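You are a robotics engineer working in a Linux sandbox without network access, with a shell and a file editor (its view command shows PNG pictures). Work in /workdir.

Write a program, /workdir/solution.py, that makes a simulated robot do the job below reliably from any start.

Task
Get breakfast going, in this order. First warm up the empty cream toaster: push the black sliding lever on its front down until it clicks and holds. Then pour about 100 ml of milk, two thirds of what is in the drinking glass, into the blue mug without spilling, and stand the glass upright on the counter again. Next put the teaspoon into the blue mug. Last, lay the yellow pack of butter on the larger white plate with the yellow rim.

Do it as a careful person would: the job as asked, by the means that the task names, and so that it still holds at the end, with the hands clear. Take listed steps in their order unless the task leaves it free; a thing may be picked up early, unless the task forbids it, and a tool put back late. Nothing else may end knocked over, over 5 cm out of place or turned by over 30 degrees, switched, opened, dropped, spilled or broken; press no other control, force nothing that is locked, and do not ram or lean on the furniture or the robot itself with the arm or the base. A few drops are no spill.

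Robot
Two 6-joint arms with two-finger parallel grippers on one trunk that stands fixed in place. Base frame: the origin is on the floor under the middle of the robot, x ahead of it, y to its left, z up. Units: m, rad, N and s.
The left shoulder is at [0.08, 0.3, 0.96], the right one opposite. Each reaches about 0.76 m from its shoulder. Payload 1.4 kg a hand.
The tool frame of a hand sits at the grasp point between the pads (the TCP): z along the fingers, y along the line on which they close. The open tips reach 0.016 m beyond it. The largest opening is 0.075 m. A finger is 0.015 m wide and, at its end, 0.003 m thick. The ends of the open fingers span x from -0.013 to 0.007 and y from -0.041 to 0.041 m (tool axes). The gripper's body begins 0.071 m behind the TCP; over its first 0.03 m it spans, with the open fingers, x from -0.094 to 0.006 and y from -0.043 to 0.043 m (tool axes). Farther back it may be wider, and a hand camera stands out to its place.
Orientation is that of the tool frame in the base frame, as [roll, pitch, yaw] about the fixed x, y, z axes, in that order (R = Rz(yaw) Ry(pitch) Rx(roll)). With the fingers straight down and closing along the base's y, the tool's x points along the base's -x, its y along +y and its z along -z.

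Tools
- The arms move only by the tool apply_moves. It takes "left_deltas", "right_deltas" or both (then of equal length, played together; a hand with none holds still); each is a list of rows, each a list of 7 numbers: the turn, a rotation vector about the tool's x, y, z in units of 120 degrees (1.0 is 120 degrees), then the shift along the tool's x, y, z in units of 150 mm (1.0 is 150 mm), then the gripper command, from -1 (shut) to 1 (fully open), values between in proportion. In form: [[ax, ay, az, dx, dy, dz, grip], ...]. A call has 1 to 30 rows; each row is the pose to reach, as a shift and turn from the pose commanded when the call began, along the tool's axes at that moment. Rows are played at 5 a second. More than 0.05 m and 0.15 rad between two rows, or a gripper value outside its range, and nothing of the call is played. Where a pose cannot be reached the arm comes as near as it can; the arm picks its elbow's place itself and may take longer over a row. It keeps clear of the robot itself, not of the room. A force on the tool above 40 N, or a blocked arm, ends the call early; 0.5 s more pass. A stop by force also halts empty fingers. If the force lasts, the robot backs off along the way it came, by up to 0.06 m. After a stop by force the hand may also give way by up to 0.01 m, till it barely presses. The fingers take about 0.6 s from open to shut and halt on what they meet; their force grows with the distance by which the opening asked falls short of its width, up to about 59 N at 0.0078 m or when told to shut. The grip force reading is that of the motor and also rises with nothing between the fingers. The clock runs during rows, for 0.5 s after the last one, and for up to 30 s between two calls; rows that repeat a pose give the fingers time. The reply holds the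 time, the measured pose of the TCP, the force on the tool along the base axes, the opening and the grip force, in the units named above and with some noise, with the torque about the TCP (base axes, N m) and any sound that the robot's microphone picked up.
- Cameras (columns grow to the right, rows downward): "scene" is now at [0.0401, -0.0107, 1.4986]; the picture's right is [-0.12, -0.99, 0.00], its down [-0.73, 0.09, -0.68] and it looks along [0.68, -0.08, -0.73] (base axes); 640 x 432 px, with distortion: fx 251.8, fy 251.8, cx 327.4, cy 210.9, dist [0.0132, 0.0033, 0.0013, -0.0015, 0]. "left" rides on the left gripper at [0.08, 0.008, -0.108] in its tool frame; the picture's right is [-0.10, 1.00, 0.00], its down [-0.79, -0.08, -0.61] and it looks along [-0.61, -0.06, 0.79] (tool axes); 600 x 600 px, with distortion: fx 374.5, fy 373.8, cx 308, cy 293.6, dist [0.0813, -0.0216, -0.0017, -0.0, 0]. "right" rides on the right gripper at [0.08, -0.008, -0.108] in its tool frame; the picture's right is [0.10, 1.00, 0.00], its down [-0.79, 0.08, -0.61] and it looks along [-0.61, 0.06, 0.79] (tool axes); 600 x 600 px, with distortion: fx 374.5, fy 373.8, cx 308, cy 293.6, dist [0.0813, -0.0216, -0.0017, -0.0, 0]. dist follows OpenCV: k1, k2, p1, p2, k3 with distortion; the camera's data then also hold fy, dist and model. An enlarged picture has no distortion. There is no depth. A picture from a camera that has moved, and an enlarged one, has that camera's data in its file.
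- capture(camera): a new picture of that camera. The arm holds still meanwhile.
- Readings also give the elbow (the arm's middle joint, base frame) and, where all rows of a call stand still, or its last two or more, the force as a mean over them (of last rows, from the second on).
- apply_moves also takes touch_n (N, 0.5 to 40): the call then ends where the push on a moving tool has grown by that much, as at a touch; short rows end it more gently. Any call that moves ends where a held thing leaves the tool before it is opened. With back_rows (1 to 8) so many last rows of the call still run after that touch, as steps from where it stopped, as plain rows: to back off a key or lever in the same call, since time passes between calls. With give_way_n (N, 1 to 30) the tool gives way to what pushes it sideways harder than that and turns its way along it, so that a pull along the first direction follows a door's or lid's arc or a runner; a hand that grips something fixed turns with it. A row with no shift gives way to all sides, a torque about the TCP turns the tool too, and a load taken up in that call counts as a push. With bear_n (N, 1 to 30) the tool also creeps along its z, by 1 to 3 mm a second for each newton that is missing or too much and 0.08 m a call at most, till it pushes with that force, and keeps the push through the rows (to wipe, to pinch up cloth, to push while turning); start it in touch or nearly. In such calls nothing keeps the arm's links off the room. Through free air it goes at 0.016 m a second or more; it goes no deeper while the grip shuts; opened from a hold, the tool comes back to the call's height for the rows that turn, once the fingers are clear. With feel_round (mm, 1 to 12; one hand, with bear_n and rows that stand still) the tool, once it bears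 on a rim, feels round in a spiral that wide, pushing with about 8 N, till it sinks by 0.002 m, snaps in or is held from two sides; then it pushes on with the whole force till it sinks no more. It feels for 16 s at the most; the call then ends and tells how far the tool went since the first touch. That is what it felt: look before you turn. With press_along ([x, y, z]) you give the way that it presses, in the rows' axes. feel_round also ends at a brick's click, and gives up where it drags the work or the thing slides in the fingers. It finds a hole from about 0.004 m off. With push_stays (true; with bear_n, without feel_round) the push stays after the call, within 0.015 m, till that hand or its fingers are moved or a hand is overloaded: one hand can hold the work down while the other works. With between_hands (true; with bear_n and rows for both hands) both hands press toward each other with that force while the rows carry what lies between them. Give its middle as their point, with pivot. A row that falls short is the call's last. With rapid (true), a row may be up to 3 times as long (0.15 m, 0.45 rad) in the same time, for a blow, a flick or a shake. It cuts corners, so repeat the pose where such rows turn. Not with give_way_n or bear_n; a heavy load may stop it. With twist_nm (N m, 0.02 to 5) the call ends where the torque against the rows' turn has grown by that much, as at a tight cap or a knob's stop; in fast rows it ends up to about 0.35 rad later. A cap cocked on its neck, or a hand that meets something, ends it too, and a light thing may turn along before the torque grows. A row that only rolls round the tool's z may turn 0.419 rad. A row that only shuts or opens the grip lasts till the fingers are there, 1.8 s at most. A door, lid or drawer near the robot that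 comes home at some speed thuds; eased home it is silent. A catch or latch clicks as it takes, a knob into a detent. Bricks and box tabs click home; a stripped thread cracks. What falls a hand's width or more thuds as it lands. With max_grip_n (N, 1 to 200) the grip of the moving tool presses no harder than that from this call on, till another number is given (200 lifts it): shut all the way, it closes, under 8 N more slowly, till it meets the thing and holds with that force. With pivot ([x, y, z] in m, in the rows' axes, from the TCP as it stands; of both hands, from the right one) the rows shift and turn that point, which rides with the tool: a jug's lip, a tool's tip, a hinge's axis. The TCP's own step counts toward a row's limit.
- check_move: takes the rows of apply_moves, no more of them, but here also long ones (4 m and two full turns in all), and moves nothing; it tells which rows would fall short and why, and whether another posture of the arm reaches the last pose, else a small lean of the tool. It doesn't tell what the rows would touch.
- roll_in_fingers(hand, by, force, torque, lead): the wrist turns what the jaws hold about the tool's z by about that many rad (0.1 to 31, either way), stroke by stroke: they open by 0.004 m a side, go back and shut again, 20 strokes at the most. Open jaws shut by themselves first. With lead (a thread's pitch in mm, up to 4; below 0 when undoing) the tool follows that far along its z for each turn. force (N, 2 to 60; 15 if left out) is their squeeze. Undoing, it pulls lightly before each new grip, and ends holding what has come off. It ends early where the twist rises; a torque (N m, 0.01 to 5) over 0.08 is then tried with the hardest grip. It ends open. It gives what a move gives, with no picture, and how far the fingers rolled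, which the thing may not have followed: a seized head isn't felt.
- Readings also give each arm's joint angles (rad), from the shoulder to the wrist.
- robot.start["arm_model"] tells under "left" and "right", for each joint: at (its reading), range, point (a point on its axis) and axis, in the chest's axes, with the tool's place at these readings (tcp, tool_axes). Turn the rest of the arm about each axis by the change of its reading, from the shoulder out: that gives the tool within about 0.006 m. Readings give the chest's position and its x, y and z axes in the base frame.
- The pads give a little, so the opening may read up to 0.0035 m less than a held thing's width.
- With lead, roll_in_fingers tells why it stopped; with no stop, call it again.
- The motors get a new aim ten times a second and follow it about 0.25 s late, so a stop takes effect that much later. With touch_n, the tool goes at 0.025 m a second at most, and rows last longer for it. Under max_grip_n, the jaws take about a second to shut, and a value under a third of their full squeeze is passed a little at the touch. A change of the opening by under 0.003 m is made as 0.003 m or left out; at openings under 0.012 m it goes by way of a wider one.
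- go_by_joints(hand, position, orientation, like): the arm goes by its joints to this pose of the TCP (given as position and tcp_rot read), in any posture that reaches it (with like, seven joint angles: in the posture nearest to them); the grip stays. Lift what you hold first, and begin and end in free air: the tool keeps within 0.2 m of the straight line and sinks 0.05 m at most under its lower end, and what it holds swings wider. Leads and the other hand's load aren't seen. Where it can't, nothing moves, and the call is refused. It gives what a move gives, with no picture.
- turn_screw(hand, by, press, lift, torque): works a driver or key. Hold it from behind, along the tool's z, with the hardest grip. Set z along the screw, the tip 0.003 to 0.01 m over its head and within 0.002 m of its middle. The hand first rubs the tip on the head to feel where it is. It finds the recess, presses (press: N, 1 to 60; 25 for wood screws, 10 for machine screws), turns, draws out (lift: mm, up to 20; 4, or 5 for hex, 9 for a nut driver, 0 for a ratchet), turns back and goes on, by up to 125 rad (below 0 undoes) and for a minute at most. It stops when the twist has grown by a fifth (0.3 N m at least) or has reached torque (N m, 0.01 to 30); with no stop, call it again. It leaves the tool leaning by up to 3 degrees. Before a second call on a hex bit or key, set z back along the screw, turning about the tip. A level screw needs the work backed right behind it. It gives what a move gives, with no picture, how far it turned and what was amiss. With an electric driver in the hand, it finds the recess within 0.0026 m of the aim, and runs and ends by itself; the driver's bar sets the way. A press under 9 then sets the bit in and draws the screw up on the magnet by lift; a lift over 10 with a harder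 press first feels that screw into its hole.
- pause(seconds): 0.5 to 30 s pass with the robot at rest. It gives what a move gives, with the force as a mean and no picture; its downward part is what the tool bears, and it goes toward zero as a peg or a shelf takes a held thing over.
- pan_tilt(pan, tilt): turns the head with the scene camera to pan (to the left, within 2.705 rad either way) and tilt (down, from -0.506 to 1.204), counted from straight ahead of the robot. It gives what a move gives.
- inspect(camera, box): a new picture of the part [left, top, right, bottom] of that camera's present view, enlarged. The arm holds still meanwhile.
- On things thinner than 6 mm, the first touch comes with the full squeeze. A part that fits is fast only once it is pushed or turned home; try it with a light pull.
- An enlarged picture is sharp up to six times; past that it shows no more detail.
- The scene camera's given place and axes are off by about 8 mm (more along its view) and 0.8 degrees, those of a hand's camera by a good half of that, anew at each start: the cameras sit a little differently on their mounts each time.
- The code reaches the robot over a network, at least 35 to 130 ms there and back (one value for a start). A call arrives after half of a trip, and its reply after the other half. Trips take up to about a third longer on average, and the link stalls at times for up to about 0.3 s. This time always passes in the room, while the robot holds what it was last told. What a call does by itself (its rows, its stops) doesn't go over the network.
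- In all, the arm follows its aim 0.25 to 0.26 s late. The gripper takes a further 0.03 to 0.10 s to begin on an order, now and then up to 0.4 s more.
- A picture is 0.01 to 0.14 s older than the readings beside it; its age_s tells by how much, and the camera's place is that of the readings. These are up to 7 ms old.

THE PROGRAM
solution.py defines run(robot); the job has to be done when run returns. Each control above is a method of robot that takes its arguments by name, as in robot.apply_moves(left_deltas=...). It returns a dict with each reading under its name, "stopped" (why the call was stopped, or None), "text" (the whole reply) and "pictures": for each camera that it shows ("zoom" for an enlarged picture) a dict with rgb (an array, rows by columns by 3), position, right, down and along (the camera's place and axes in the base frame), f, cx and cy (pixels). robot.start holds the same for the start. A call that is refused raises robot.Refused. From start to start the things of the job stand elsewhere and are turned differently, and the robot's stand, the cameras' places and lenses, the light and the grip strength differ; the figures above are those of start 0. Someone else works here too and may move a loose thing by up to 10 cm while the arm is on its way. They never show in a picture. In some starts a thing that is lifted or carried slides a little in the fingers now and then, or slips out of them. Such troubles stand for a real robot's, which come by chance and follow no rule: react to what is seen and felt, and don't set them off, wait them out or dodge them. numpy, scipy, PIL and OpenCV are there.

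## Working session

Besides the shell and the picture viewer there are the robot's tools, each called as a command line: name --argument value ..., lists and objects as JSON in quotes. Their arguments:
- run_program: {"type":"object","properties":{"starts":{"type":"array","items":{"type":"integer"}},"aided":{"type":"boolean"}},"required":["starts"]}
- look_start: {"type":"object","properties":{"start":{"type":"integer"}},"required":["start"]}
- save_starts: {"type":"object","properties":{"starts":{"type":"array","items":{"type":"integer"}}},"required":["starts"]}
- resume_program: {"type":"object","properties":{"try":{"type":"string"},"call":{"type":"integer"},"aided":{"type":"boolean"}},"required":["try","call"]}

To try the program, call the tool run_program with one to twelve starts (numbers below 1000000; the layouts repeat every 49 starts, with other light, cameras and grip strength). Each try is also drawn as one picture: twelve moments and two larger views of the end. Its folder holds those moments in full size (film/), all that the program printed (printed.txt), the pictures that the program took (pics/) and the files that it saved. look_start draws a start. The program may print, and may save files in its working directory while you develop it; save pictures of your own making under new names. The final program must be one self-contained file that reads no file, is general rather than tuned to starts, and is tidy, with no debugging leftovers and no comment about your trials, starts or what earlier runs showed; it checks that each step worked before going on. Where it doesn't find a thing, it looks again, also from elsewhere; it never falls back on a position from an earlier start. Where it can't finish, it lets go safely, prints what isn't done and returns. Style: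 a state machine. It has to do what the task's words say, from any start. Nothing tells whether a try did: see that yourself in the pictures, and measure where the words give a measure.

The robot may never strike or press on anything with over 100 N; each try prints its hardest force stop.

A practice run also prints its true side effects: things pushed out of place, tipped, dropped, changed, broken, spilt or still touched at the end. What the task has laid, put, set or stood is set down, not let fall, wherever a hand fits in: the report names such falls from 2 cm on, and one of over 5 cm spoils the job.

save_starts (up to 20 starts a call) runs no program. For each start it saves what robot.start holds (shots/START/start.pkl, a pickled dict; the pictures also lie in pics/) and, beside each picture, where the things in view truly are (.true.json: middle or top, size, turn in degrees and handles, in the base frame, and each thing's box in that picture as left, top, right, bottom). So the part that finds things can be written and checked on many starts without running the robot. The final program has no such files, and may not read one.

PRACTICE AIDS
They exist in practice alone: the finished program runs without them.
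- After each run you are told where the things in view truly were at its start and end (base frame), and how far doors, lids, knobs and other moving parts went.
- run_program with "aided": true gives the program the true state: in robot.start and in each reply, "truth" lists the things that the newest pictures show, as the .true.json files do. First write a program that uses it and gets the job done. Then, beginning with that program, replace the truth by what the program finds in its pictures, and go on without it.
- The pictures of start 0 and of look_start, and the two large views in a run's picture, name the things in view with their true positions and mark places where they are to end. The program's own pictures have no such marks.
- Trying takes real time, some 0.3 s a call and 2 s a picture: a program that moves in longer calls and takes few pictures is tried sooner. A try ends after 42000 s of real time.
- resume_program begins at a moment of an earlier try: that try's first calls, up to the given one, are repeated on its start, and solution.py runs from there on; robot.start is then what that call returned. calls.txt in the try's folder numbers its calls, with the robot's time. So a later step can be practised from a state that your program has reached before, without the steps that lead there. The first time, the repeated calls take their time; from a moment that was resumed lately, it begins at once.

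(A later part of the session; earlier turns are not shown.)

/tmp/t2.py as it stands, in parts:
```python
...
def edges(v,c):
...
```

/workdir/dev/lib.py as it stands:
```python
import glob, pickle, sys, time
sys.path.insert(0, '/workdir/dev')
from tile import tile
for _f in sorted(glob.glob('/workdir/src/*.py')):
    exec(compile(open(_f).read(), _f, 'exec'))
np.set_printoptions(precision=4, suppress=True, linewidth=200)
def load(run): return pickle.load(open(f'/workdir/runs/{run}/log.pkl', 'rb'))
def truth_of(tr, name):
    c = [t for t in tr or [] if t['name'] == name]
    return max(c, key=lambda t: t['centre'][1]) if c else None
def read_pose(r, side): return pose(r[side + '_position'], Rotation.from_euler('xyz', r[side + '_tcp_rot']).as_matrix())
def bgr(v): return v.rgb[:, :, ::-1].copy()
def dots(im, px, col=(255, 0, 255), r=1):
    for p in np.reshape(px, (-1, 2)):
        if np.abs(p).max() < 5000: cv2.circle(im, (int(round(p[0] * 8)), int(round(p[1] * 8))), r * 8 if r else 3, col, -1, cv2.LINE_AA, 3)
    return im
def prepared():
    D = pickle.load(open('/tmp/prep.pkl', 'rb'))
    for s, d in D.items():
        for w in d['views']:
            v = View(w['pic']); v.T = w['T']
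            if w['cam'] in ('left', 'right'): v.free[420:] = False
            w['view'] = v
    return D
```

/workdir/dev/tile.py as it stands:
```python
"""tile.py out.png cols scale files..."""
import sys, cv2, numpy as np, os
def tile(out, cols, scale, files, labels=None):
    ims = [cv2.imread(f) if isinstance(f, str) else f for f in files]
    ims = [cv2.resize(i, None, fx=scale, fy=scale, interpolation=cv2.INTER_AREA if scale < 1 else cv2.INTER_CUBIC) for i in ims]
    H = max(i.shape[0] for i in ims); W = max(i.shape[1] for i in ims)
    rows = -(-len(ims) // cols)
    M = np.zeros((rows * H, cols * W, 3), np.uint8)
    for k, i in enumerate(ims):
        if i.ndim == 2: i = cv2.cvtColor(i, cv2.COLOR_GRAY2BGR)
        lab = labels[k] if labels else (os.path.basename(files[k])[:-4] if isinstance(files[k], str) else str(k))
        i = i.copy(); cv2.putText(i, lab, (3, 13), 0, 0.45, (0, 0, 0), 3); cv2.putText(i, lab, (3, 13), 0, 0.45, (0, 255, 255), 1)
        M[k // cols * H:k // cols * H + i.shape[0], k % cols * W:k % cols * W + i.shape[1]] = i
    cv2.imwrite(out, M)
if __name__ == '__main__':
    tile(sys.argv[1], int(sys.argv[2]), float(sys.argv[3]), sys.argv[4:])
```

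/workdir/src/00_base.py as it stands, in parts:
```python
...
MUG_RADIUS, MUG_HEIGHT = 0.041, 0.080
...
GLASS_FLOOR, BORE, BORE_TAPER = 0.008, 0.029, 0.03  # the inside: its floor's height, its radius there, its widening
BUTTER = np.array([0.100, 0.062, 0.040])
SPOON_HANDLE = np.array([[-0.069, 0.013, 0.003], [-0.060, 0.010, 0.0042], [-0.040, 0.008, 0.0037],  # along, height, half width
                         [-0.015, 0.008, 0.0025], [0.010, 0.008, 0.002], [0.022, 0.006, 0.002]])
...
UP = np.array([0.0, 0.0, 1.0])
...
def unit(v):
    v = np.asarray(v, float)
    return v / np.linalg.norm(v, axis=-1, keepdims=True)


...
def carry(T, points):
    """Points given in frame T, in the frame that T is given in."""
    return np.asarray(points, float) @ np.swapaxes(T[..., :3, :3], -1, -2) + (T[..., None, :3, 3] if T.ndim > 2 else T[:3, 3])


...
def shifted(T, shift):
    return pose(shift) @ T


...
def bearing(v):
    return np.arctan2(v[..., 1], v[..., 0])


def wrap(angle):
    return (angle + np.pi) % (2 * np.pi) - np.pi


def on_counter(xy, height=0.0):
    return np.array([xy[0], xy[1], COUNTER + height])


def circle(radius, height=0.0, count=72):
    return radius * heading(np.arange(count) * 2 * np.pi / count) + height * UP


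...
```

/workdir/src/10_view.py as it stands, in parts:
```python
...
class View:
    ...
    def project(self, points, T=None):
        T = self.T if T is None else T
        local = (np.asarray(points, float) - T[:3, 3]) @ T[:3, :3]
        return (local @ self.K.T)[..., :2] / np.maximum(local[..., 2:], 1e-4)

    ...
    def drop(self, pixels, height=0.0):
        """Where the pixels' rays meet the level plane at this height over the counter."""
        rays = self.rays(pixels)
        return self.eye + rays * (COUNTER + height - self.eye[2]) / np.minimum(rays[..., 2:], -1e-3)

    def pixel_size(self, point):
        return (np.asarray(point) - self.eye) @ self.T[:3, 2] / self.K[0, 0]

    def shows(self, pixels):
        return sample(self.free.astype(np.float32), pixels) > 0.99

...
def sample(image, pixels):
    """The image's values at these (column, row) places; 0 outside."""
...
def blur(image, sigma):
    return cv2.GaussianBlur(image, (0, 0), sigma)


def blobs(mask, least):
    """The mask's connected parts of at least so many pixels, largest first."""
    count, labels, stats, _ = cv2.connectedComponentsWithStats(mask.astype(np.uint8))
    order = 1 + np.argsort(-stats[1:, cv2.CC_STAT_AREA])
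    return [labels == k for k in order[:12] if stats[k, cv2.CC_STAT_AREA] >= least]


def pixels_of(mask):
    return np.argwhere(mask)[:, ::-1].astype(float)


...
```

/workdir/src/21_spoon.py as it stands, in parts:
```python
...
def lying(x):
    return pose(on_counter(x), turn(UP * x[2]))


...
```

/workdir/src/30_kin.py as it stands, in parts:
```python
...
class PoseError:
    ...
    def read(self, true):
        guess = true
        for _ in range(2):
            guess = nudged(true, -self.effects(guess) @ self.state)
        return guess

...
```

View /tmp/a.png

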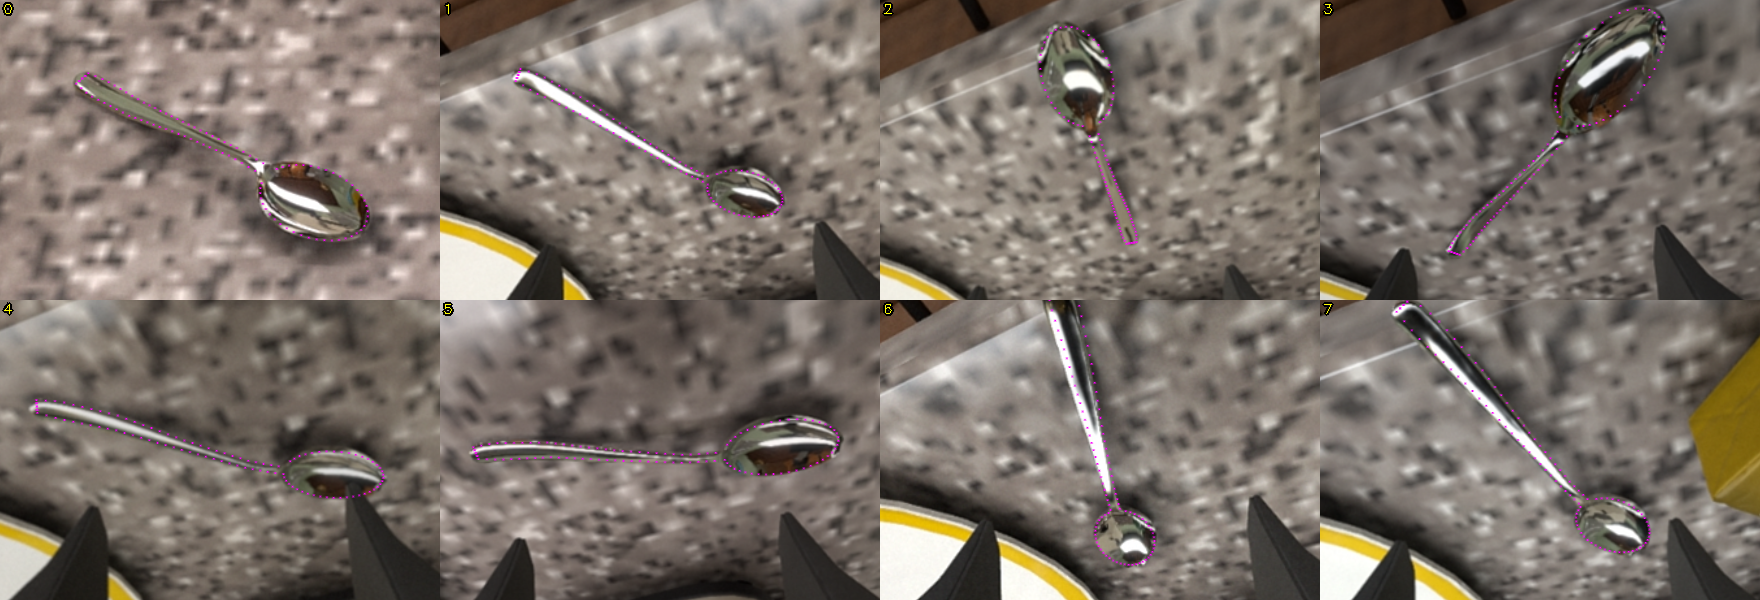

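```bash
cd /workdir; python3 - <<'E'
s=open('/workdir/src/00_base.py').read()
a=s.index("SPOON_HANDLE"); b=s.index("UP = np")
s=s[:a]+'''SPOON_HANDLE = np.array([[-0.069, 0.0020, 0.0032], [-0.060, 0.0012, 0.0042], [-0.040, 0.0024, 0.0037],  # along, height, half width
                         [-0.015, 0.0076, 0.0025], [0.010, 0.0116, 0.0020], [0.023, 0.0117, 0.0020]])
SPOON_BOWL = np.array([0.0468, 0.0097, 0.0137, 0.0218])  # along, height, half width, half length
LEVER_TRAVEL, LEVER_HEIGHT = 0.076, 0.163
'''+s[b:]
open('/workdir/src/00_base.py','w').write(s)
E
cat > src/22_solids.py <<'E'

def hull_of(pixels):
    """The convex hull's corners, and the outward normals of the sides that begin at them."""
    corners = pixels[cv2.convexHull(pixels.astype(np.float32), returnPoints=False).ravel()]
    sides = np.roll(corners, -1, 0) - corners
    return corners, unit(np.column_stack([sides[:, 1], -sides[:, 0]]) + 1e-9)


def fit_solid(view, shape, x, scale, strength, reaches=(0.016, 0.008, 0.004, 0.002)):
    """Moves a convex solid, given by its points shape(x), till its outline lies on the picture's edges.

    Returns x and the share of the outline that is borne out."""
    x, share = np.array(x, float), 0.0
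    for reach in reaches:
        points = shape(x)
        if ((points - view.eye) @ view.T[:3, 2]).min() < 0.02:
            return x, 0.0
        corners, normals = hull_of(view.project(points))
        ends = np.vstack([corners, corners[:1]])
        run = np.concatenate([[0], np.cumsum(np.linalg.norm(np.diff(ends, axis=0), axis=1))])
        at = (np.arange(120) + 0.5) / 120 * run[-1]
        spots = np.column_stack([np.interp(at, run, ends[:, k]) for k in (0, 1)])
        normals = normals[np.searchsorted(run, at) - 1]
        metre = 1 / view.pixel_size(points.mean(0))
        offsets = np.arange(-reach * metre - 8, reach * metre + 2.1, 0.5)
        lines = spots[:, None] + offsets[:, None] * normals[:, None]
        edge = (strength(lines) * view.shows(lines + 2 * normals[:, None]) * view.shows(lines))[:, 16:-4]
        visible = view.shows(spots + 3 * normals)
        found = visible & (edge.max(1) > 1)
        edge = edge * np.exp(-0.5 * (offsets[16:-4] / (reach * metre)) ** 2)
        hits = lines[np.arange(120), 16 + edge.argmax(1)][found]
        if len(hits) < 20:
            return x, 0.0

        def misfit(step):
            corners, normals = hull_of(view.project(shape(x + step * scale)))
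            return np.concatenate([(hits @ normals.T - (corners * normals).sum(1)).max(1) / (reach * metre / 4), 0.3 * step])

        best = optimize.least_squares(misfit, np.zeros(len(x)), loss="cauchy", max_nfev=15, diff_step=1e-3)
        x = x + best.x * scale
        share = (np.abs(best.fun[:len(hits)]) * reach / 4 < 0.0012).sum() / max(visible.sum(), 80)
    return x, share


def falling(image, least):
    """Edge strength for fit_solid: the image's value drops on the way out."""
    return lambda lines: -ndimage.gaussian_filter1d(sample(image, lines), 2, order=1, axis=1) / least


def thick_spots(view, mask, height, least, most):
    """Middles of the parts of a mask whose inscribed circle has a radius within these bounds."""
    depth = cv2.distanceTransform(np.pad(mask.astype(np.uint8), 1), cv2.DIST_L2, 5)[1:-1, 1:-1]
    spots = []
    for _ in range(8):
        _, radius, _, middle = cv2.minMaxLoc(depth)
        place = view.drop(middle, height)
        if radius < 4:
            break
        if least < radius * view.pixel_size(place) < most and 0.3 < place[0] < 0.95 and abs(place[1]) < 0.8:
            spots.append(place[:2])
        cv2.circle(depth, middle, int(1.6 * radius), 0, -1)
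    return spots


def filled(mask):
    """The mask with the holes of its parts closed."""
    return ndimage.binary_fill_holes(cv2.morphologyEx(mask.astype(np.uint8), cv2.MORPH_CLOSE, np.ones((5, 5))))


def mug_shape(x):
    return np.vstack([circle(MUG_RADIUS - 0.002, 0.002, 40), circle(MUG_RADIUS, MUG_HEIGHT - 0.001, 40)]) + on_counter(x)


def find_mug(view):
    """The blue mug's foot, and the bearing of its handle if that shows."""
    tint = view.tint("blue")
    blue = (tint > 0.27) & view.free
    found = []
    for part in blobs(blue, 400)[:2]:
        body = cv2.fillConvexPoly(np.zeros(blue.shape, np.uint8), cv2.convexHull(pixels_of(part).astype(np.int32)), 1)
        for seed in thick_spots(view, body, MUG_HEIGHT / 2, 0.02, 0.07)[:1]:
            found.append(fit_solid(view, mug_shape, seed, 0.02, falling(tint, 0.02)))
    x, share = max(found, key=lambda f: f[1], default=(None, 0))
    if share < 0.45:
        return None
    body = cv2.fillConvexPoly(np.zeros(blue.shape, np.uint8), np.int32(hull_of(view.project(mug_shape(x)))[0]), 1)
    beyond = (blue & (cv2.dilate(body, np.ones((5, 5))) == 0)).astype(np.float32)
    loop = [(0.048, 0.067), (0.058, 0.068), (0.068, 0.065), (0.075, 0.056), (0.075, 0.044), (0.07, 0.033), (0.06, 0.025), (0.048, 0.022)]
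    pixels = view.project(np.stack([circle(*spot) for spot in loop], 1) + on_counter(x))
    seen = sample(beyond, pixels).mean(1)
    hidden = sample(body.astype(np.float32), pixels).mean(1)
    score = ndimage.gaussian_filter1d(seen + 0.8 * hidden, 1.5, mode="wrap")
    return on_counter(x), score.argmax() * 2 * np.pi / len(score), share


def butter_shape(x, lift=0.0):
    corners = (np.indices((2, 2, 2)).reshape(3, -1).T - [0.5, 0.5, 0]) * BUTTER
    return carry(lying(x), corners) + lift * UP


def find_butter(view, lift=0.0):
    """The frame of the butter's underside: x along its length."""
    tint = view.tint("yellow")
    yellow = cv2.morphologyEx(((tint > 0.4) & view.free).astype(np.uint8), cv2.MORPH_CLOSE, np.ones((5, 5)))
    for hole in blobs(filled(yellow) & (yellow == 0), 1):
        if hole.sum() * view.pixel_size(view.drop(pixels_of(hole).mean(0), 0.04)) ** 2 < 0.0015:
            yellow[hole] = 1
    shape, edge, found = lambda x: butter_shape(x, lift), falling(tint, 0.025), []
    for seed in thick_spots(view, yellow, lift + BUTTER[2] / 2, 0.017, 0.06)[:3]:
        for yaw in np.radians([0, 45, 90, 135]):
            found.append(fit_solid(view, shape, [*seed, yaw], np.array([0.02, 0.02, 0.5]), edge, (0.02, 0.016, 0.008, 0.004, 0.002)))
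    x, share = max(found, key=lambda f: f[1], default=(None, 0))
    return (shifted(lying(x), lift * UP), share) if share > 0.55 else None


def milk_shape(depth):
    """The column of milk in the frame of the glass's foot."""
    return np.vstack([circle(BORE, GLASS_FLOOR, 40), circle(BORE + BORE_TAPER * depth, GLASS_FLOOR + depth, 40)])


def first_edge(view):
    """Edge strength for fit_solid: the first change of colour on the way out of an even patch."""
    image = view.rgb.astype(np.float32)

    def strength(lines):
        values = sample(image, lines)
        change = np.linalg.norm(ndimage.gaussian_filter1d(values, 2, order=1, axis=1), axis=-1)
        behind = np.roll(ndimage.uniform_filter1d(change, 10, axis=1), 10, axis=1)
        return np.sqrt(np.maximum(change / (behind + 1.0) - 1, 0))

    return strength


def find_glass(view, hints=()):
    """The glass's foot and the depth of the milk in it."""
    grey = blur(view.grey, 1.0)
    rough = np.sqrt(np.maximum(blur(grey ** 2, 3) - blur(grey, 3) ** 2, 0)) / (blur(grey, 3) + 1)
    colour = blur(view.rgb.astype(np.float32), 2)
    pale = (np.ptp(colour, axis=-1) < 0.28 * colour.max(-1)) & (grey > 0.9 * np.median(grey)) & view.free
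    even = filled(cv2.morphologyEx((pale & (rough < 0.06)).astype(np.uint8), cv2.MORPH_CLOSE, np.ones((9, 9))) & pale)
    shape, found = lambda x: milk_shape(abs(x[2])) + on_counter(x), []
    seeds = [[*seed, depth] for seed in thick_spots(view, even, 0.035, 0.012, 0.042) for depth in (0.025, 0.055)]
    for seed in [[*foot[:2], depth] for foot, depth in hints] + seeds:
        x, share = fit_solid(view, shape, seed, 0.02, first_edge(view), (0.012, 0.008, 0.004, 0.002))
        if share > 0.4 and 0.004 < x[2] < 0.09:
            inside = cv2.fillConvexPoly(np.zeros(grey.shape, np.uint8), np.int32(hull_of(view.project(shape(x)))[0]), 1) > 0
            found.append((share * pale[inside & view.free].mean() ** 2, *x))
    best = max(found, default=(0,))
    return (on_counter(best[1:]), best[3], best[0]) if best[0] > 0.45 else None

E
cat > /tmp/t5.py <<'E'
import sys; sys.path.insert(0,'/workdir/dev')
from lib import *
D=prepared(); G=[]
for s,d in D.items():
    o=[]; tiles=[w for w in d['views'] if w['tag']=='tile']; t0=time.time()
    def err(w,name,p):
        t=truth_of(w['truth'],name) or truth_of(d['views'][0]['truth'],name); return t,'%.0f,%.0f'%tuple((p-np.array(t['centre'])-d['offset'])[:2]*1000)
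    for w in [tiles[2]]+[w for w in d['views'] if w['tag'].startswith('mug')]:
        f=find_mug(w['view'])
        if f is None: o.append('M none'); continue
        t,e=err(w,'enamel mug',f[0]); o.append('M %s %.0f (%.2f)'%(e,np.degrees(wrap(f[1]-np.radians(t['yaw']))),f[2]))
    for w in [tiles[0]]+[w for w in d['views'] if w['tag'].startswith('butter')]:
        f=find_butter(w['view'])
        if f is None: o.append('B none'); continue
        t,e=err(w,'butter pack',f[0][:3,3]); o.append('B %s %.0f (%.2f)'%(e,np.degrees(wrap(2*bearing(f[0][:3,0])-2*np.radians(t['yaw']))/2),f[1]))
    print(s,' | '.join(o),'%.1fs'%(time.time()-t0)); o=[]; hints=[]
    for w in [tiles[2]]+[w for w in d['views'] if 'glass' in w['tag']]:
        f=find_glass(w['view'],hints)
        if f is None: o.append('G none'); continue
        hints=[f[:2]]; G.append((s,w['tag'],f))
        t,e=err(w,'drinking glass',f[0]); o.append('G %s %.1f (%.2f)'%(e,f[1]*1000,f[2]))
    print('   ',' | '.join(o),'%.1fs'%(time.time()-t0))
pickle.dump(G,open('/tmp/gl.pkl','wb'))
E
python3 /tmp/t5.py
```

```text
0 M 9,19 -104 (0.93) | M 8,20 -4 (0.87) | B -2,-3 2 (0.74) | B -1,-3 -1 (0.62) | B -1,-3 -1 (0.60) 0.4s
    G 3,1 55.1 (0.91) | G 2,1 55.0 (0.86) | G 3,2 55.1 (0.87) | G 4,2 54.7 (0.87) | G 5,2 55.3 (0.92) 2.0s
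1 M 8,19 -104 (0.92) | M 7,20 -4 (0.67) | B 3,-2 0 (0.75) | B 3,-2 -3 (0.56) | B none 0.4s
    G 0,2 56.0 (0.98) | G -0,2 55.5 (0.94) | G 0,2 55.4 (0.89) | G 1,2 55.2 (0.95) | G 3,2 55.1 (0.95) 2.1s
4 M -0,-17 70 (0.88) | M -1,-16 -85 (0.63) | B -3,-3 2 (0.65) | B -2,-3 1 (0.63) | B -2,-3 2 (0.78) 0.4s
    G 4,0 54.7 (0.88) | G 3,0 54.7 (0.89) | G 4,1 55.1 (0.89) | G 4,1 55.5 (0.92) | G 4,1 55.9 (0.93) 2.4s
51 M 1,21 -130 (0.89) | M 1,22 85 (0.89) | B 1,-3 -0 (0.76) | B none | B 2,-3 2 (0.71) 0.5s
    G 1,1 55.0 (0.87) | G 1,1 54.9 (0.88) | G 1,2 55.4 (0.87) | G 1,1 55.7 (0.89) 1.5s
52 M 18,-4 -10 (0.94) | M 18,-3 -170 (0.72) | B 2,-2 1 (0.69) | B 2,-2 -2 (0.58) | B none 0.6s
    G 0,1 55.1 (0.91) | G 0,1 54.9 (0.89) | G 0,2 55.5 (0.93) | G 0,2 56.0 (0.96) 1.5s
54 M 19,7 -51 (0.93) | M 18,8 154 (0.82) | B 3,-2 1 (0.57) | B 3,-3 -0 (0.62) | B none 0.6s
    G 1,2 55.2 (0.91) | G 0,2 55.1 (0.95) | G 1,2 55.4 (0.92) | G 0,2 55.6 (0.95) 1.8s
56 M -2,19 -136 (0.81) | M -3,20 74 (0.73) | B -4,-3 -0 (0.77) | B -4,-4 0 (0.58) | B none 0.4s
    G 4,0 54.8 (0.90) | G 4,-0 54.9 (0.90) | G 5,1 55.5 (0.90) | G 4,1 55.7 (0.90) 1.9s
62 M 2,20 1 (0.88) | M 2,21 -4 (0.87) | B -1,-2 -1 (0.66) | B none | B 0,-3 0 (0.57) 0.4s
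    G 2,2 54.8 (0.95) | G 2,1 54.9 (0.93) | G 6,3 53.1 (0.61) 1.1s
63 M 20,5 -3 (0.89) | M 19,5 177 (0.95) | B 1,-4 0 (0.57) | B none | B 2,-1 0 (0.60) 0.9s
    G 1,2 54.9 (0.94) | G 1,1 55.0 (0.92) | G 1,2 55.6 (0.87) | G 1,2 55.9 (0.92) 2.3s
73 M 20,1 -18 (0.94) | M 19,2 -168 (0.84) | B none | B 1,-4 -1 (0.72) | B 2,-2 -1 (0.68) 0.8s
    G 1,2 55.1 (0.90) | G 1,2 55.0 (0.90) | G 1,3 55.6 (0.90) | G 1,3 56.0 (0.95) 1.9s
74 M -0,22 -136 (0.88) | M -1,23 -1 (0.76) | B -0,-3 2 (0.57) | B 0,-2 0 (0.66) | B none 0.4s
    G 1,1 55.0 (0.93) | G 1,1 55.0 (0.90) | G 1,2 55.3 (0.90) | G 1,2 56.0 (0.98) 1.3s
```

```bash
cd /workdir; ls; ls src dev runs | head -100
```

```text
dev
pics
runs
shots
solution.py
src
start0
dev:
head.py
ik.py
kin.py
lib.py
prep.py
show.py
survey.py
tile.py

runs:
003_start0
004_start0
005_start1
006_start0
006_start1
006_start4
007_start51
007_start52
007_start54
007_start56
007_start62
007_start63
007_start73
007_start74

src:
00_base.py
10_view.py
20_plate.py
21_spoon.py
22_solids.py
30_kin.py
```

```bash
cd /workdir; cat src/00_base.py src/10_view.py src/20_plate.py
```

```text
import cv2
import numpy as np
from scipy import ndimage, optimize
from scipy.spatial.transform import Rotation

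# ---------------------------------------------------------------- sizes of the things (m)
COUNTER = 0.89
PLATE_RADIUS, PLATE_FLOOR = 0.125, 0.005
RING_RADIUS, RING_HEIGHT = 0.1137, 0.0137
MUG_RADIUS, MUG_HEIGHT = 0.041, 0.080
GLASS_HEIGHT, GLASS_RADIUS = 0.110, 0.034
GLASS_FLOOR, BORE, BORE_TAPER = 0.008, 0.029, 0.03  # the inside: its floor's height, its radius there, its widening
BUTTER = np.array([0.100, 0.062, 0.040])
SPOON_HANDLE = np.array([[-0.069, 0.0020, 0.0032], [-0.060, 0.0012, 0.0042], [-0.040, 0.0024, 0.0037],  # along, height, half width
                         [-0.015, 0.0076, 0.0025], [0.010, 0.0116, 0.0020], [0.023, 0.0117, 0.0020]])
SPOON_BOWL = np.array([0.0468, 0.0097, 0.0137, 0.0218])  # along, height, half width, half length
LEVER_TRAVEL, LEVER_HEIGHT = 0.076, 0.163
UP = np.array([0.0, 0.0, 1.0])


class Trouble(Exception):
    """A step did not work."""


# ---------------------------------------------------------------- geometry
def unit(v):
    v = np.asarray(v, float)
    return v / np.linalg.norm(v, axis=-1, keepdims=True)


def turn(vector):
    return Rotation.from_rotvec(np.asarray(vector, float)).as_matrix()


def turn_vector(R):
    return Rotation.from_matrix(R).as_rotvec()


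def pose(position=(0, 0, 0), R=np.eye(3)):
    position, R = np.asarray(position, float), np.asarray(R)
    T = np.zeros(np.broadcast_shapes(position.shape[:-1], R.shape[:-2]) + (4, 4))
    T[..., :3, :3], T[..., :3, 3], T[..., 3, 3] = R, position, 1
    return T


def carry(T, points):
    """Points given in frame T, in the frame that T is given in."""
    return np.asarray(points, float) @ np.swapaxes(T[..., :3, :3], -1, -2) + (T[..., None, :3, 3] if T.ndim > 2 else T[:3, 3])


def nudged(T, step):
    """T shifted by step[:3] and turned about its origin by step[3:], both in base axes."""
    return pose(T[:3, 3] + step[:3], turn(step[3:]) @ T[:3, :3])


def shifted(T, shift):
    return pose(shift) @ T


def heading(angle):
    return np.stack([np.cos(angle), np.sin(angle), np.zeros_like(angle)], -1)


def bearing(v):
    return np.arctan2(v[..., 1], v[..., 0])


def wrap(angle):
    return (angle + np.pi) % (2 * np.pi) - np.pi


def on_counter(xy, height=0.0):
    return np.array([xy[0], xy[1], COUNTER + height])


def circle(radius, height=0.0, count=72):
    return radius * heading(np.arange(count) * 2 * np.pi / count) + height * UP


def tool_axes(azimuth, dip, roll=0.0):
    """Fingers point toward azimuth and dip below the level; without roll the camera is on the lower side."""
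    azimuth, dip, roll = np.broadcast_arrays(*(np.asarray(a, float) for a in (azimuth, dip, roll)))
    z = heading(azimuth) * np.cos(dip)[..., None] - UP * np.sin(dip)[..., None]
    y = heading(azimuth + np.pi / 2)
    x = np.cross(y, z)
    c, s = np.cos(roll)[..., None], np.sin(roll)[..., None]
    return np.stack([c * x + s * y, c * y - s * x, z], -1)


# ---------------------------------------------------------------- pictures
class View:
    """A picture without distortion, and the pose of its camera."""

    def __init__(self, picture):
        self.K = np.array([[picture["f"], 0, picture["cx"]], [0, picture.get("fy", picture["f"]), picture["cy"]], [0, 0, 1.0]])
        self.rgb = np.ascontiguousarray(picture["rgb"][..., :3])
        self.free = np.ones(self.rgb.shape[:2], bool)
        if "dist" in picture:
            size = self.rgb.shape[1::-1]
            maps = cv2.initUndistortRectifyMap(self.K, np.array(picture["dist"], float), None, self.K, size, cv2.CV_32FC1)
            self.rgb = cv2.remap(self.rgb, *maps, cv2.INTER_CUBIC, borderMode=cv2.BORDER_REPLICATE)
            self.free = cv2.remap(self.free.astype(np.uint8), *maps, cv2.INTER_NEAREST) > 0
        axes = np.column_stack([picture[k] for k in ("right", "down", "along")])
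        self.T = pose(picture["position"], Rotation.from_matrix(axes).as_matrix())
        self.grey = cv2.cvtColor(self.rgb, cv2.COLOR_RGB2GRAY).astype(np.float32)

    @property
    def eye(self):
        return self.T[:3, 3]

    def project(self, points, T=None):
        T = self.T if T is None else T
        local = (np.asarray(points, float) - T[:3, 3]) @ T[:3, :3]
        return (local @ self.K.T)[..., :2] / np.maximum(local[..., 2:], 1e-4)

    def rays(self, pixels):
        pixels = np.asarray(pixels, float)
        flat = (pixels - self.K[:2, 2]) / np.diag(self.K)[:2]
        return unit(np.concatenate([flat, np.ones_like(flat[..., :1])], -1) @ self.T[:3, :3].T)

    def drop(self, pixels, height=0.0):
        """Where the pixels' rays meet the level plane at this height over the counter."""
        rays = self.rays(pixels)
        return self.eye + rays * (COUNTER + height - self.eye[2]) / np.minimum(rays[..., 2:], -1e-3)

    def pixel_size(self, point):
        return (np.asarray(point) - self.eye) @ self.T[:3, 2] / self.K[0, 0]

    def shows(self, pixels):
        return sample(self.free.astype(np.float32), pixels) > 0.99

    def tint(self, name):
        """How yellow or blue each pixel is, whatever the brightness."""
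        r, g, b = np.moveaxis(cv2.GaussianBlur(self.rgb.astype(np.float32), (0, 0), 0.8), -1, 0)
        lead = np.minimum(r, 1.3 * g) - b - 1.5 * np.maximum(r - 1.45 * g, 0) if name == "yellow" else b - r
        return lead / (np.maximum(np.maximum(r, g), b) + 12)


def sample(image, pixels):
    """The image's values at these (column, row) places; 0 outside."""
    pixels = np.asarray(pixels, np.float32)
    flat = np.clip(pixels.reshape(-1, 2), -1e4, 1e4)
    flat = np.concatenate([flat, np.zeros((-len(flat) % 1024, 2), np.float32)]).reshape(-1, 1024, 2)
    values = cv2.remap(image, flat, None, cv2.INTER_LINEAR).reshape((-1,) + image.shape[2:])
    return values[:pixels.size // 2].reshape(pixels.shape[:-1] + image.shape[2:])


def blur(image, sigma):
    return cv2.GaussianBlur(image, (0, 0), sigma)


def blobs(mask, least):
    """The mask's connected parts of at least so many pixels, largest first."""
    count, labels, stats, _ = cv2.connectedComponentsWithStats(mask.astype(np.uint8))
    order = 1 + np.argsort(-stats[1:, cv2.CC_STAT_AREA])
    return [labels == k for k in order[:12] if stats[k, cv2.CC_STAT_AREA] >= least]


def pixels_of(mask):
    return np.argwhere(mask)[:, ::-1].astype(float)


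class Grid:
    """A raster over a rectangle of the counter: rows along x, columns along y."""

    def __init__(self, low, high, cell):
        self.low, self.cell = np.array(low, float), cell
        self.shape = tuple(np.round((np.array(high) - low) / cell).astype(int))

    def place(self, cells, height=0.0):
        xy = self.low + np.asarray(cells, float) * self.cell
        return np.concatenate([xy, np.full(xy.shape[:-1] + (1,), COUNTER + height)], -1)

    def points(self, height=0.0):
        return self.place(np.moveaxis(np.indices(self.shape), 0, -1), height)

    def draw(self, view, image, height=0.0):
        """The image of a view as seen from above, and where that is valid."""
        pixels = view.project(self.points(height))
        return sample(image, pixels), view.shows(pixels)


# ---------------------------------------------------------------- the counter's pattern as a map
def speckle(grey, valid):
    weight = valid.astype(np.float32)
    mean = lambda image, sigma: blur(image * weight, sigma) / (blur(weight, sigma) + 1e-4)
    detail = mean(grey, 0.8) - mean(grey, 5)
    return weight * detail / np.sqrt(mean(detail ** 2, 8) + 9)


class CounterMap:
    """The stone's pattern as the head sees it; a hand's camera finds its true pose against it."""

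    PATCH = 16

    def __init__(self, views):
        self.grid = Grid((0.34, -0.80), (0.95, 0.65), 0.001)
        grey, best = np.zeros(self.grid.shape, np.float32), np.zeros(self.grid.shape)
        for view in views:
            layer, valid = self.grid.draw(view, view.grey)
            rank = ndimage.distance_transform_edt(valid)
            grey[rank > best] = layer[rank > best]
            best = np.maximum(best, rank)
        self.pattern = speckle(grey, best > 0)
        self.stony = cv2.blur((blur(np.abs(self.pattern), 2) > 0.35).astype(np.float32), (2 * self.PATCH,) * 2) > 0.85

    def matches(self, view, reach, least):
        """Points of the map and the pixels that show them."""
        low = np.maximum(view.eye[:2] - 0.45, self.grid.low)
        corner = np.round((low - self.grid.low) / self.grid.cell).astype(int)
        end = np.minimum(corner + 900, self.grid.shape)
        part = Grid(self.grid.place(corner)[:2], self.grid.place(end)[:2], self.grid.cell)
        height = view.eye[2] - COUNTER
        layer, valid = part.draw(view, blur(view.grey, max(0.5, 0.12 / max(height, 0.05))))
        valid &= np.linalg.norm(part.points() - view.eye, axis=-1) < 5 * height
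        seen, n = speckle(layer, valid), self.PATCH
        whole = cv2.erode(valid.astype(np.uint8), np.ones((2 * n + 1,) * 2), borderValue=0)
        whole &= self.stony[corner[0]:end[0], corner[1]:end[1]]
        stride = int(np.clip(np.sqrt(whole.sum() / 200), 6, 30))
        padded = np.pad(self.pattern, reach + n)
        found = []
        for i, j in np.argwhere(whole[::stride, ::stride]) * stride:
            patch = seen[i - n:i + n + 1, j - n:j + n + 1]
            a, b = corner + (i, j)
            window = padded[a:a + 2 * (reach + n) + 1, b:b + 2 * (reach + n) + 1]
            score = cv2.matchTemplate(window, patch, cv2.TM_CCOEFF_NORMED)
            _, top, _, (v, u) = cv2.minMaxLoc(score)
            if top < least or patch.std() < 0.6 or min(u, v) < 1 or max(u, v) > 2 * reach - 1:
                continue
            fine = [0.5 * (p - q) / min(p + q - 2 * top, -1e-6) for p, q in ((score[u - 1, v], score[u + 1, v]), (score[u, v - 1], score[u, v + 1]))]
            found.append([i, j, i + u - reach + fine[0], j + v - reach + fine[1]])
        found = np.array(found).reshape(-1, 4)
        return part.place(found[:, 2:]), view.project(part.place(found[:, :2]))

    def locate(self, view):
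        """Corrects the view's pose; tells whether the pattern was recognised."""
        first = view.T

        def misfit(step, points, pixels):
            view.T = nudged(first, step)
            miss = (view.drop(pixels) - points)[:, :2] * (view.eye[2] - COUNTER) / np.linalg.norm(points - view.eye, axis=1)[:, None]
            return np.concatenate([miss.ravel() / 0.0004, step[:3] / 0.02, step[3:] / 0.08])

        def settle(step):
            for reach, least in ((50, 0.42), (20, 0.42), (8, 0.45), (4, 0.5)):
                view.T = nudged(first, step)
                points, pixels = self.matches(view, reach, least)
                if len(points) < 8:
                    return None
                seen = view.drop(pixels)[:, :2] * 1000
                good = cv2.estimateAffine2D(seen, points[:, :2] * 1000, ransacReprojThreshold=1.2 + reach / 12)[1].ravel() > 0
                if good.sum() < 7:
                    return None
                step = optimize.least_squares(misfit, step, args=(points[good], pixels[good]), loss="soft_l1", x_scale=0.01).x
            good = np.hypot(*misfit(step, points, pixels)[:-6].reshape(-1, 2).T) < 2.5
            if good.sum() < max(20, 0.6 * len(good)) or np.linalg.norm(step[:3]) > 0.08 or np.linalg.norm(step[3:]) > 0.2:
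                return None
            return step if np.linalg.eigvalsh(np.cov(points[good, :2].T))[0] > 0.012 ** 2 else None

        for axis, lean in ((0, 0), (0, 0.06), (0, -0.06), (2, 0.06), (2, -0.06)):
            step = settle(np.concatenate([np.zeros(3), lean * first[:3, axis]]))
            if step is not None:
                view.T = nudged(first, step)
                return True
        view.T = first
        return False


# ---------------------------------------------------------------- finding things
def ring_points(view, centre):
    """Pixels along the middle of the plate's yellow ring."""
    tint, radii = view.tint("yellow"), RING_RADIUS + np.linspace(-0.022, 0.022, 45)
    pixels = view.project(np.stack([circle(r, RING_HEIGHT, 96) for r in radii], 1) + on_counter(centre))
    weight = (sample(tint, pixels) - 0.3).clip(0, 0.15) / 0.15
    width = weight.sum(1)
    good = view.shows(pixels).all(1) & (width > 8) & (width < 26) & (weight[:, [0, -1]].sum(1) == 0)
    return (pixels * weight[..., None]).sum(1)[good] / width[good, None]


def find_plate(view):
    """The middle of the plate with the yellow rim."""
    grid = Grid((0.25, -0.9), (1.0, 0.8), 0.004)
    yellow = (grid.draw(view, view.tint("yellow"), RING_HEIGHT)[0] > 0.35).astype(np.float32)
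    radius = np.hypot(*(np.indices((71, 71)) - 35)) * grid.cell
    ring, inside = np.abs(radius - RING_RADIUS) < 0.005, radius < RING_RADIUS - 0.018
    score = cv2.filter2D(yellow, -1, ring / ring.sum() - inside / inside.sum(), borderType=cv2.BORDER_CONSTANT)
    if score.max() < 0.4:
        return None
    centre = grid.place(np.unravel_index(score.argmax(), score.shape))[:2]
    points = view.drop(ring_points(view, centre), RING_HEIGHT)[:, :2]
    if len(points) < 25:
        return None
    misfit = lambda c: np.linalg.norm(points - c, axis=1) - RING_RADIUS
    return on_counter(optimize.least_squares(misfit, centre, loss="soft_l1", f_scale=0.001).x)


def seat_head(view, plate):
    """The step that corrects the head camera's tilt and height, so that the plate's ring is round and true to size."""
    first, pixels = view.T, ring_points(view, plate)

    def misfit(x):
        view.T = nudged(first, np.array([0, 0, *x[2:], 0]))
        miss = np.linalg.norm(view.drop(pixels, RING_HEIGHT)[:, :2] - x[:2], axis=1) - RING_RADIUS
        return np.concatenate([miss / 0.0006, x[2:] / [0.008, 0.012, 0.012]])

    x = optimize.least_squares(misfit, [*plate[:2], 0, 0, 0], loss="soft_l1", x_scale=0.01).x
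    view.T = first
    return np.array([0, 0, *x[2:], 0])
```

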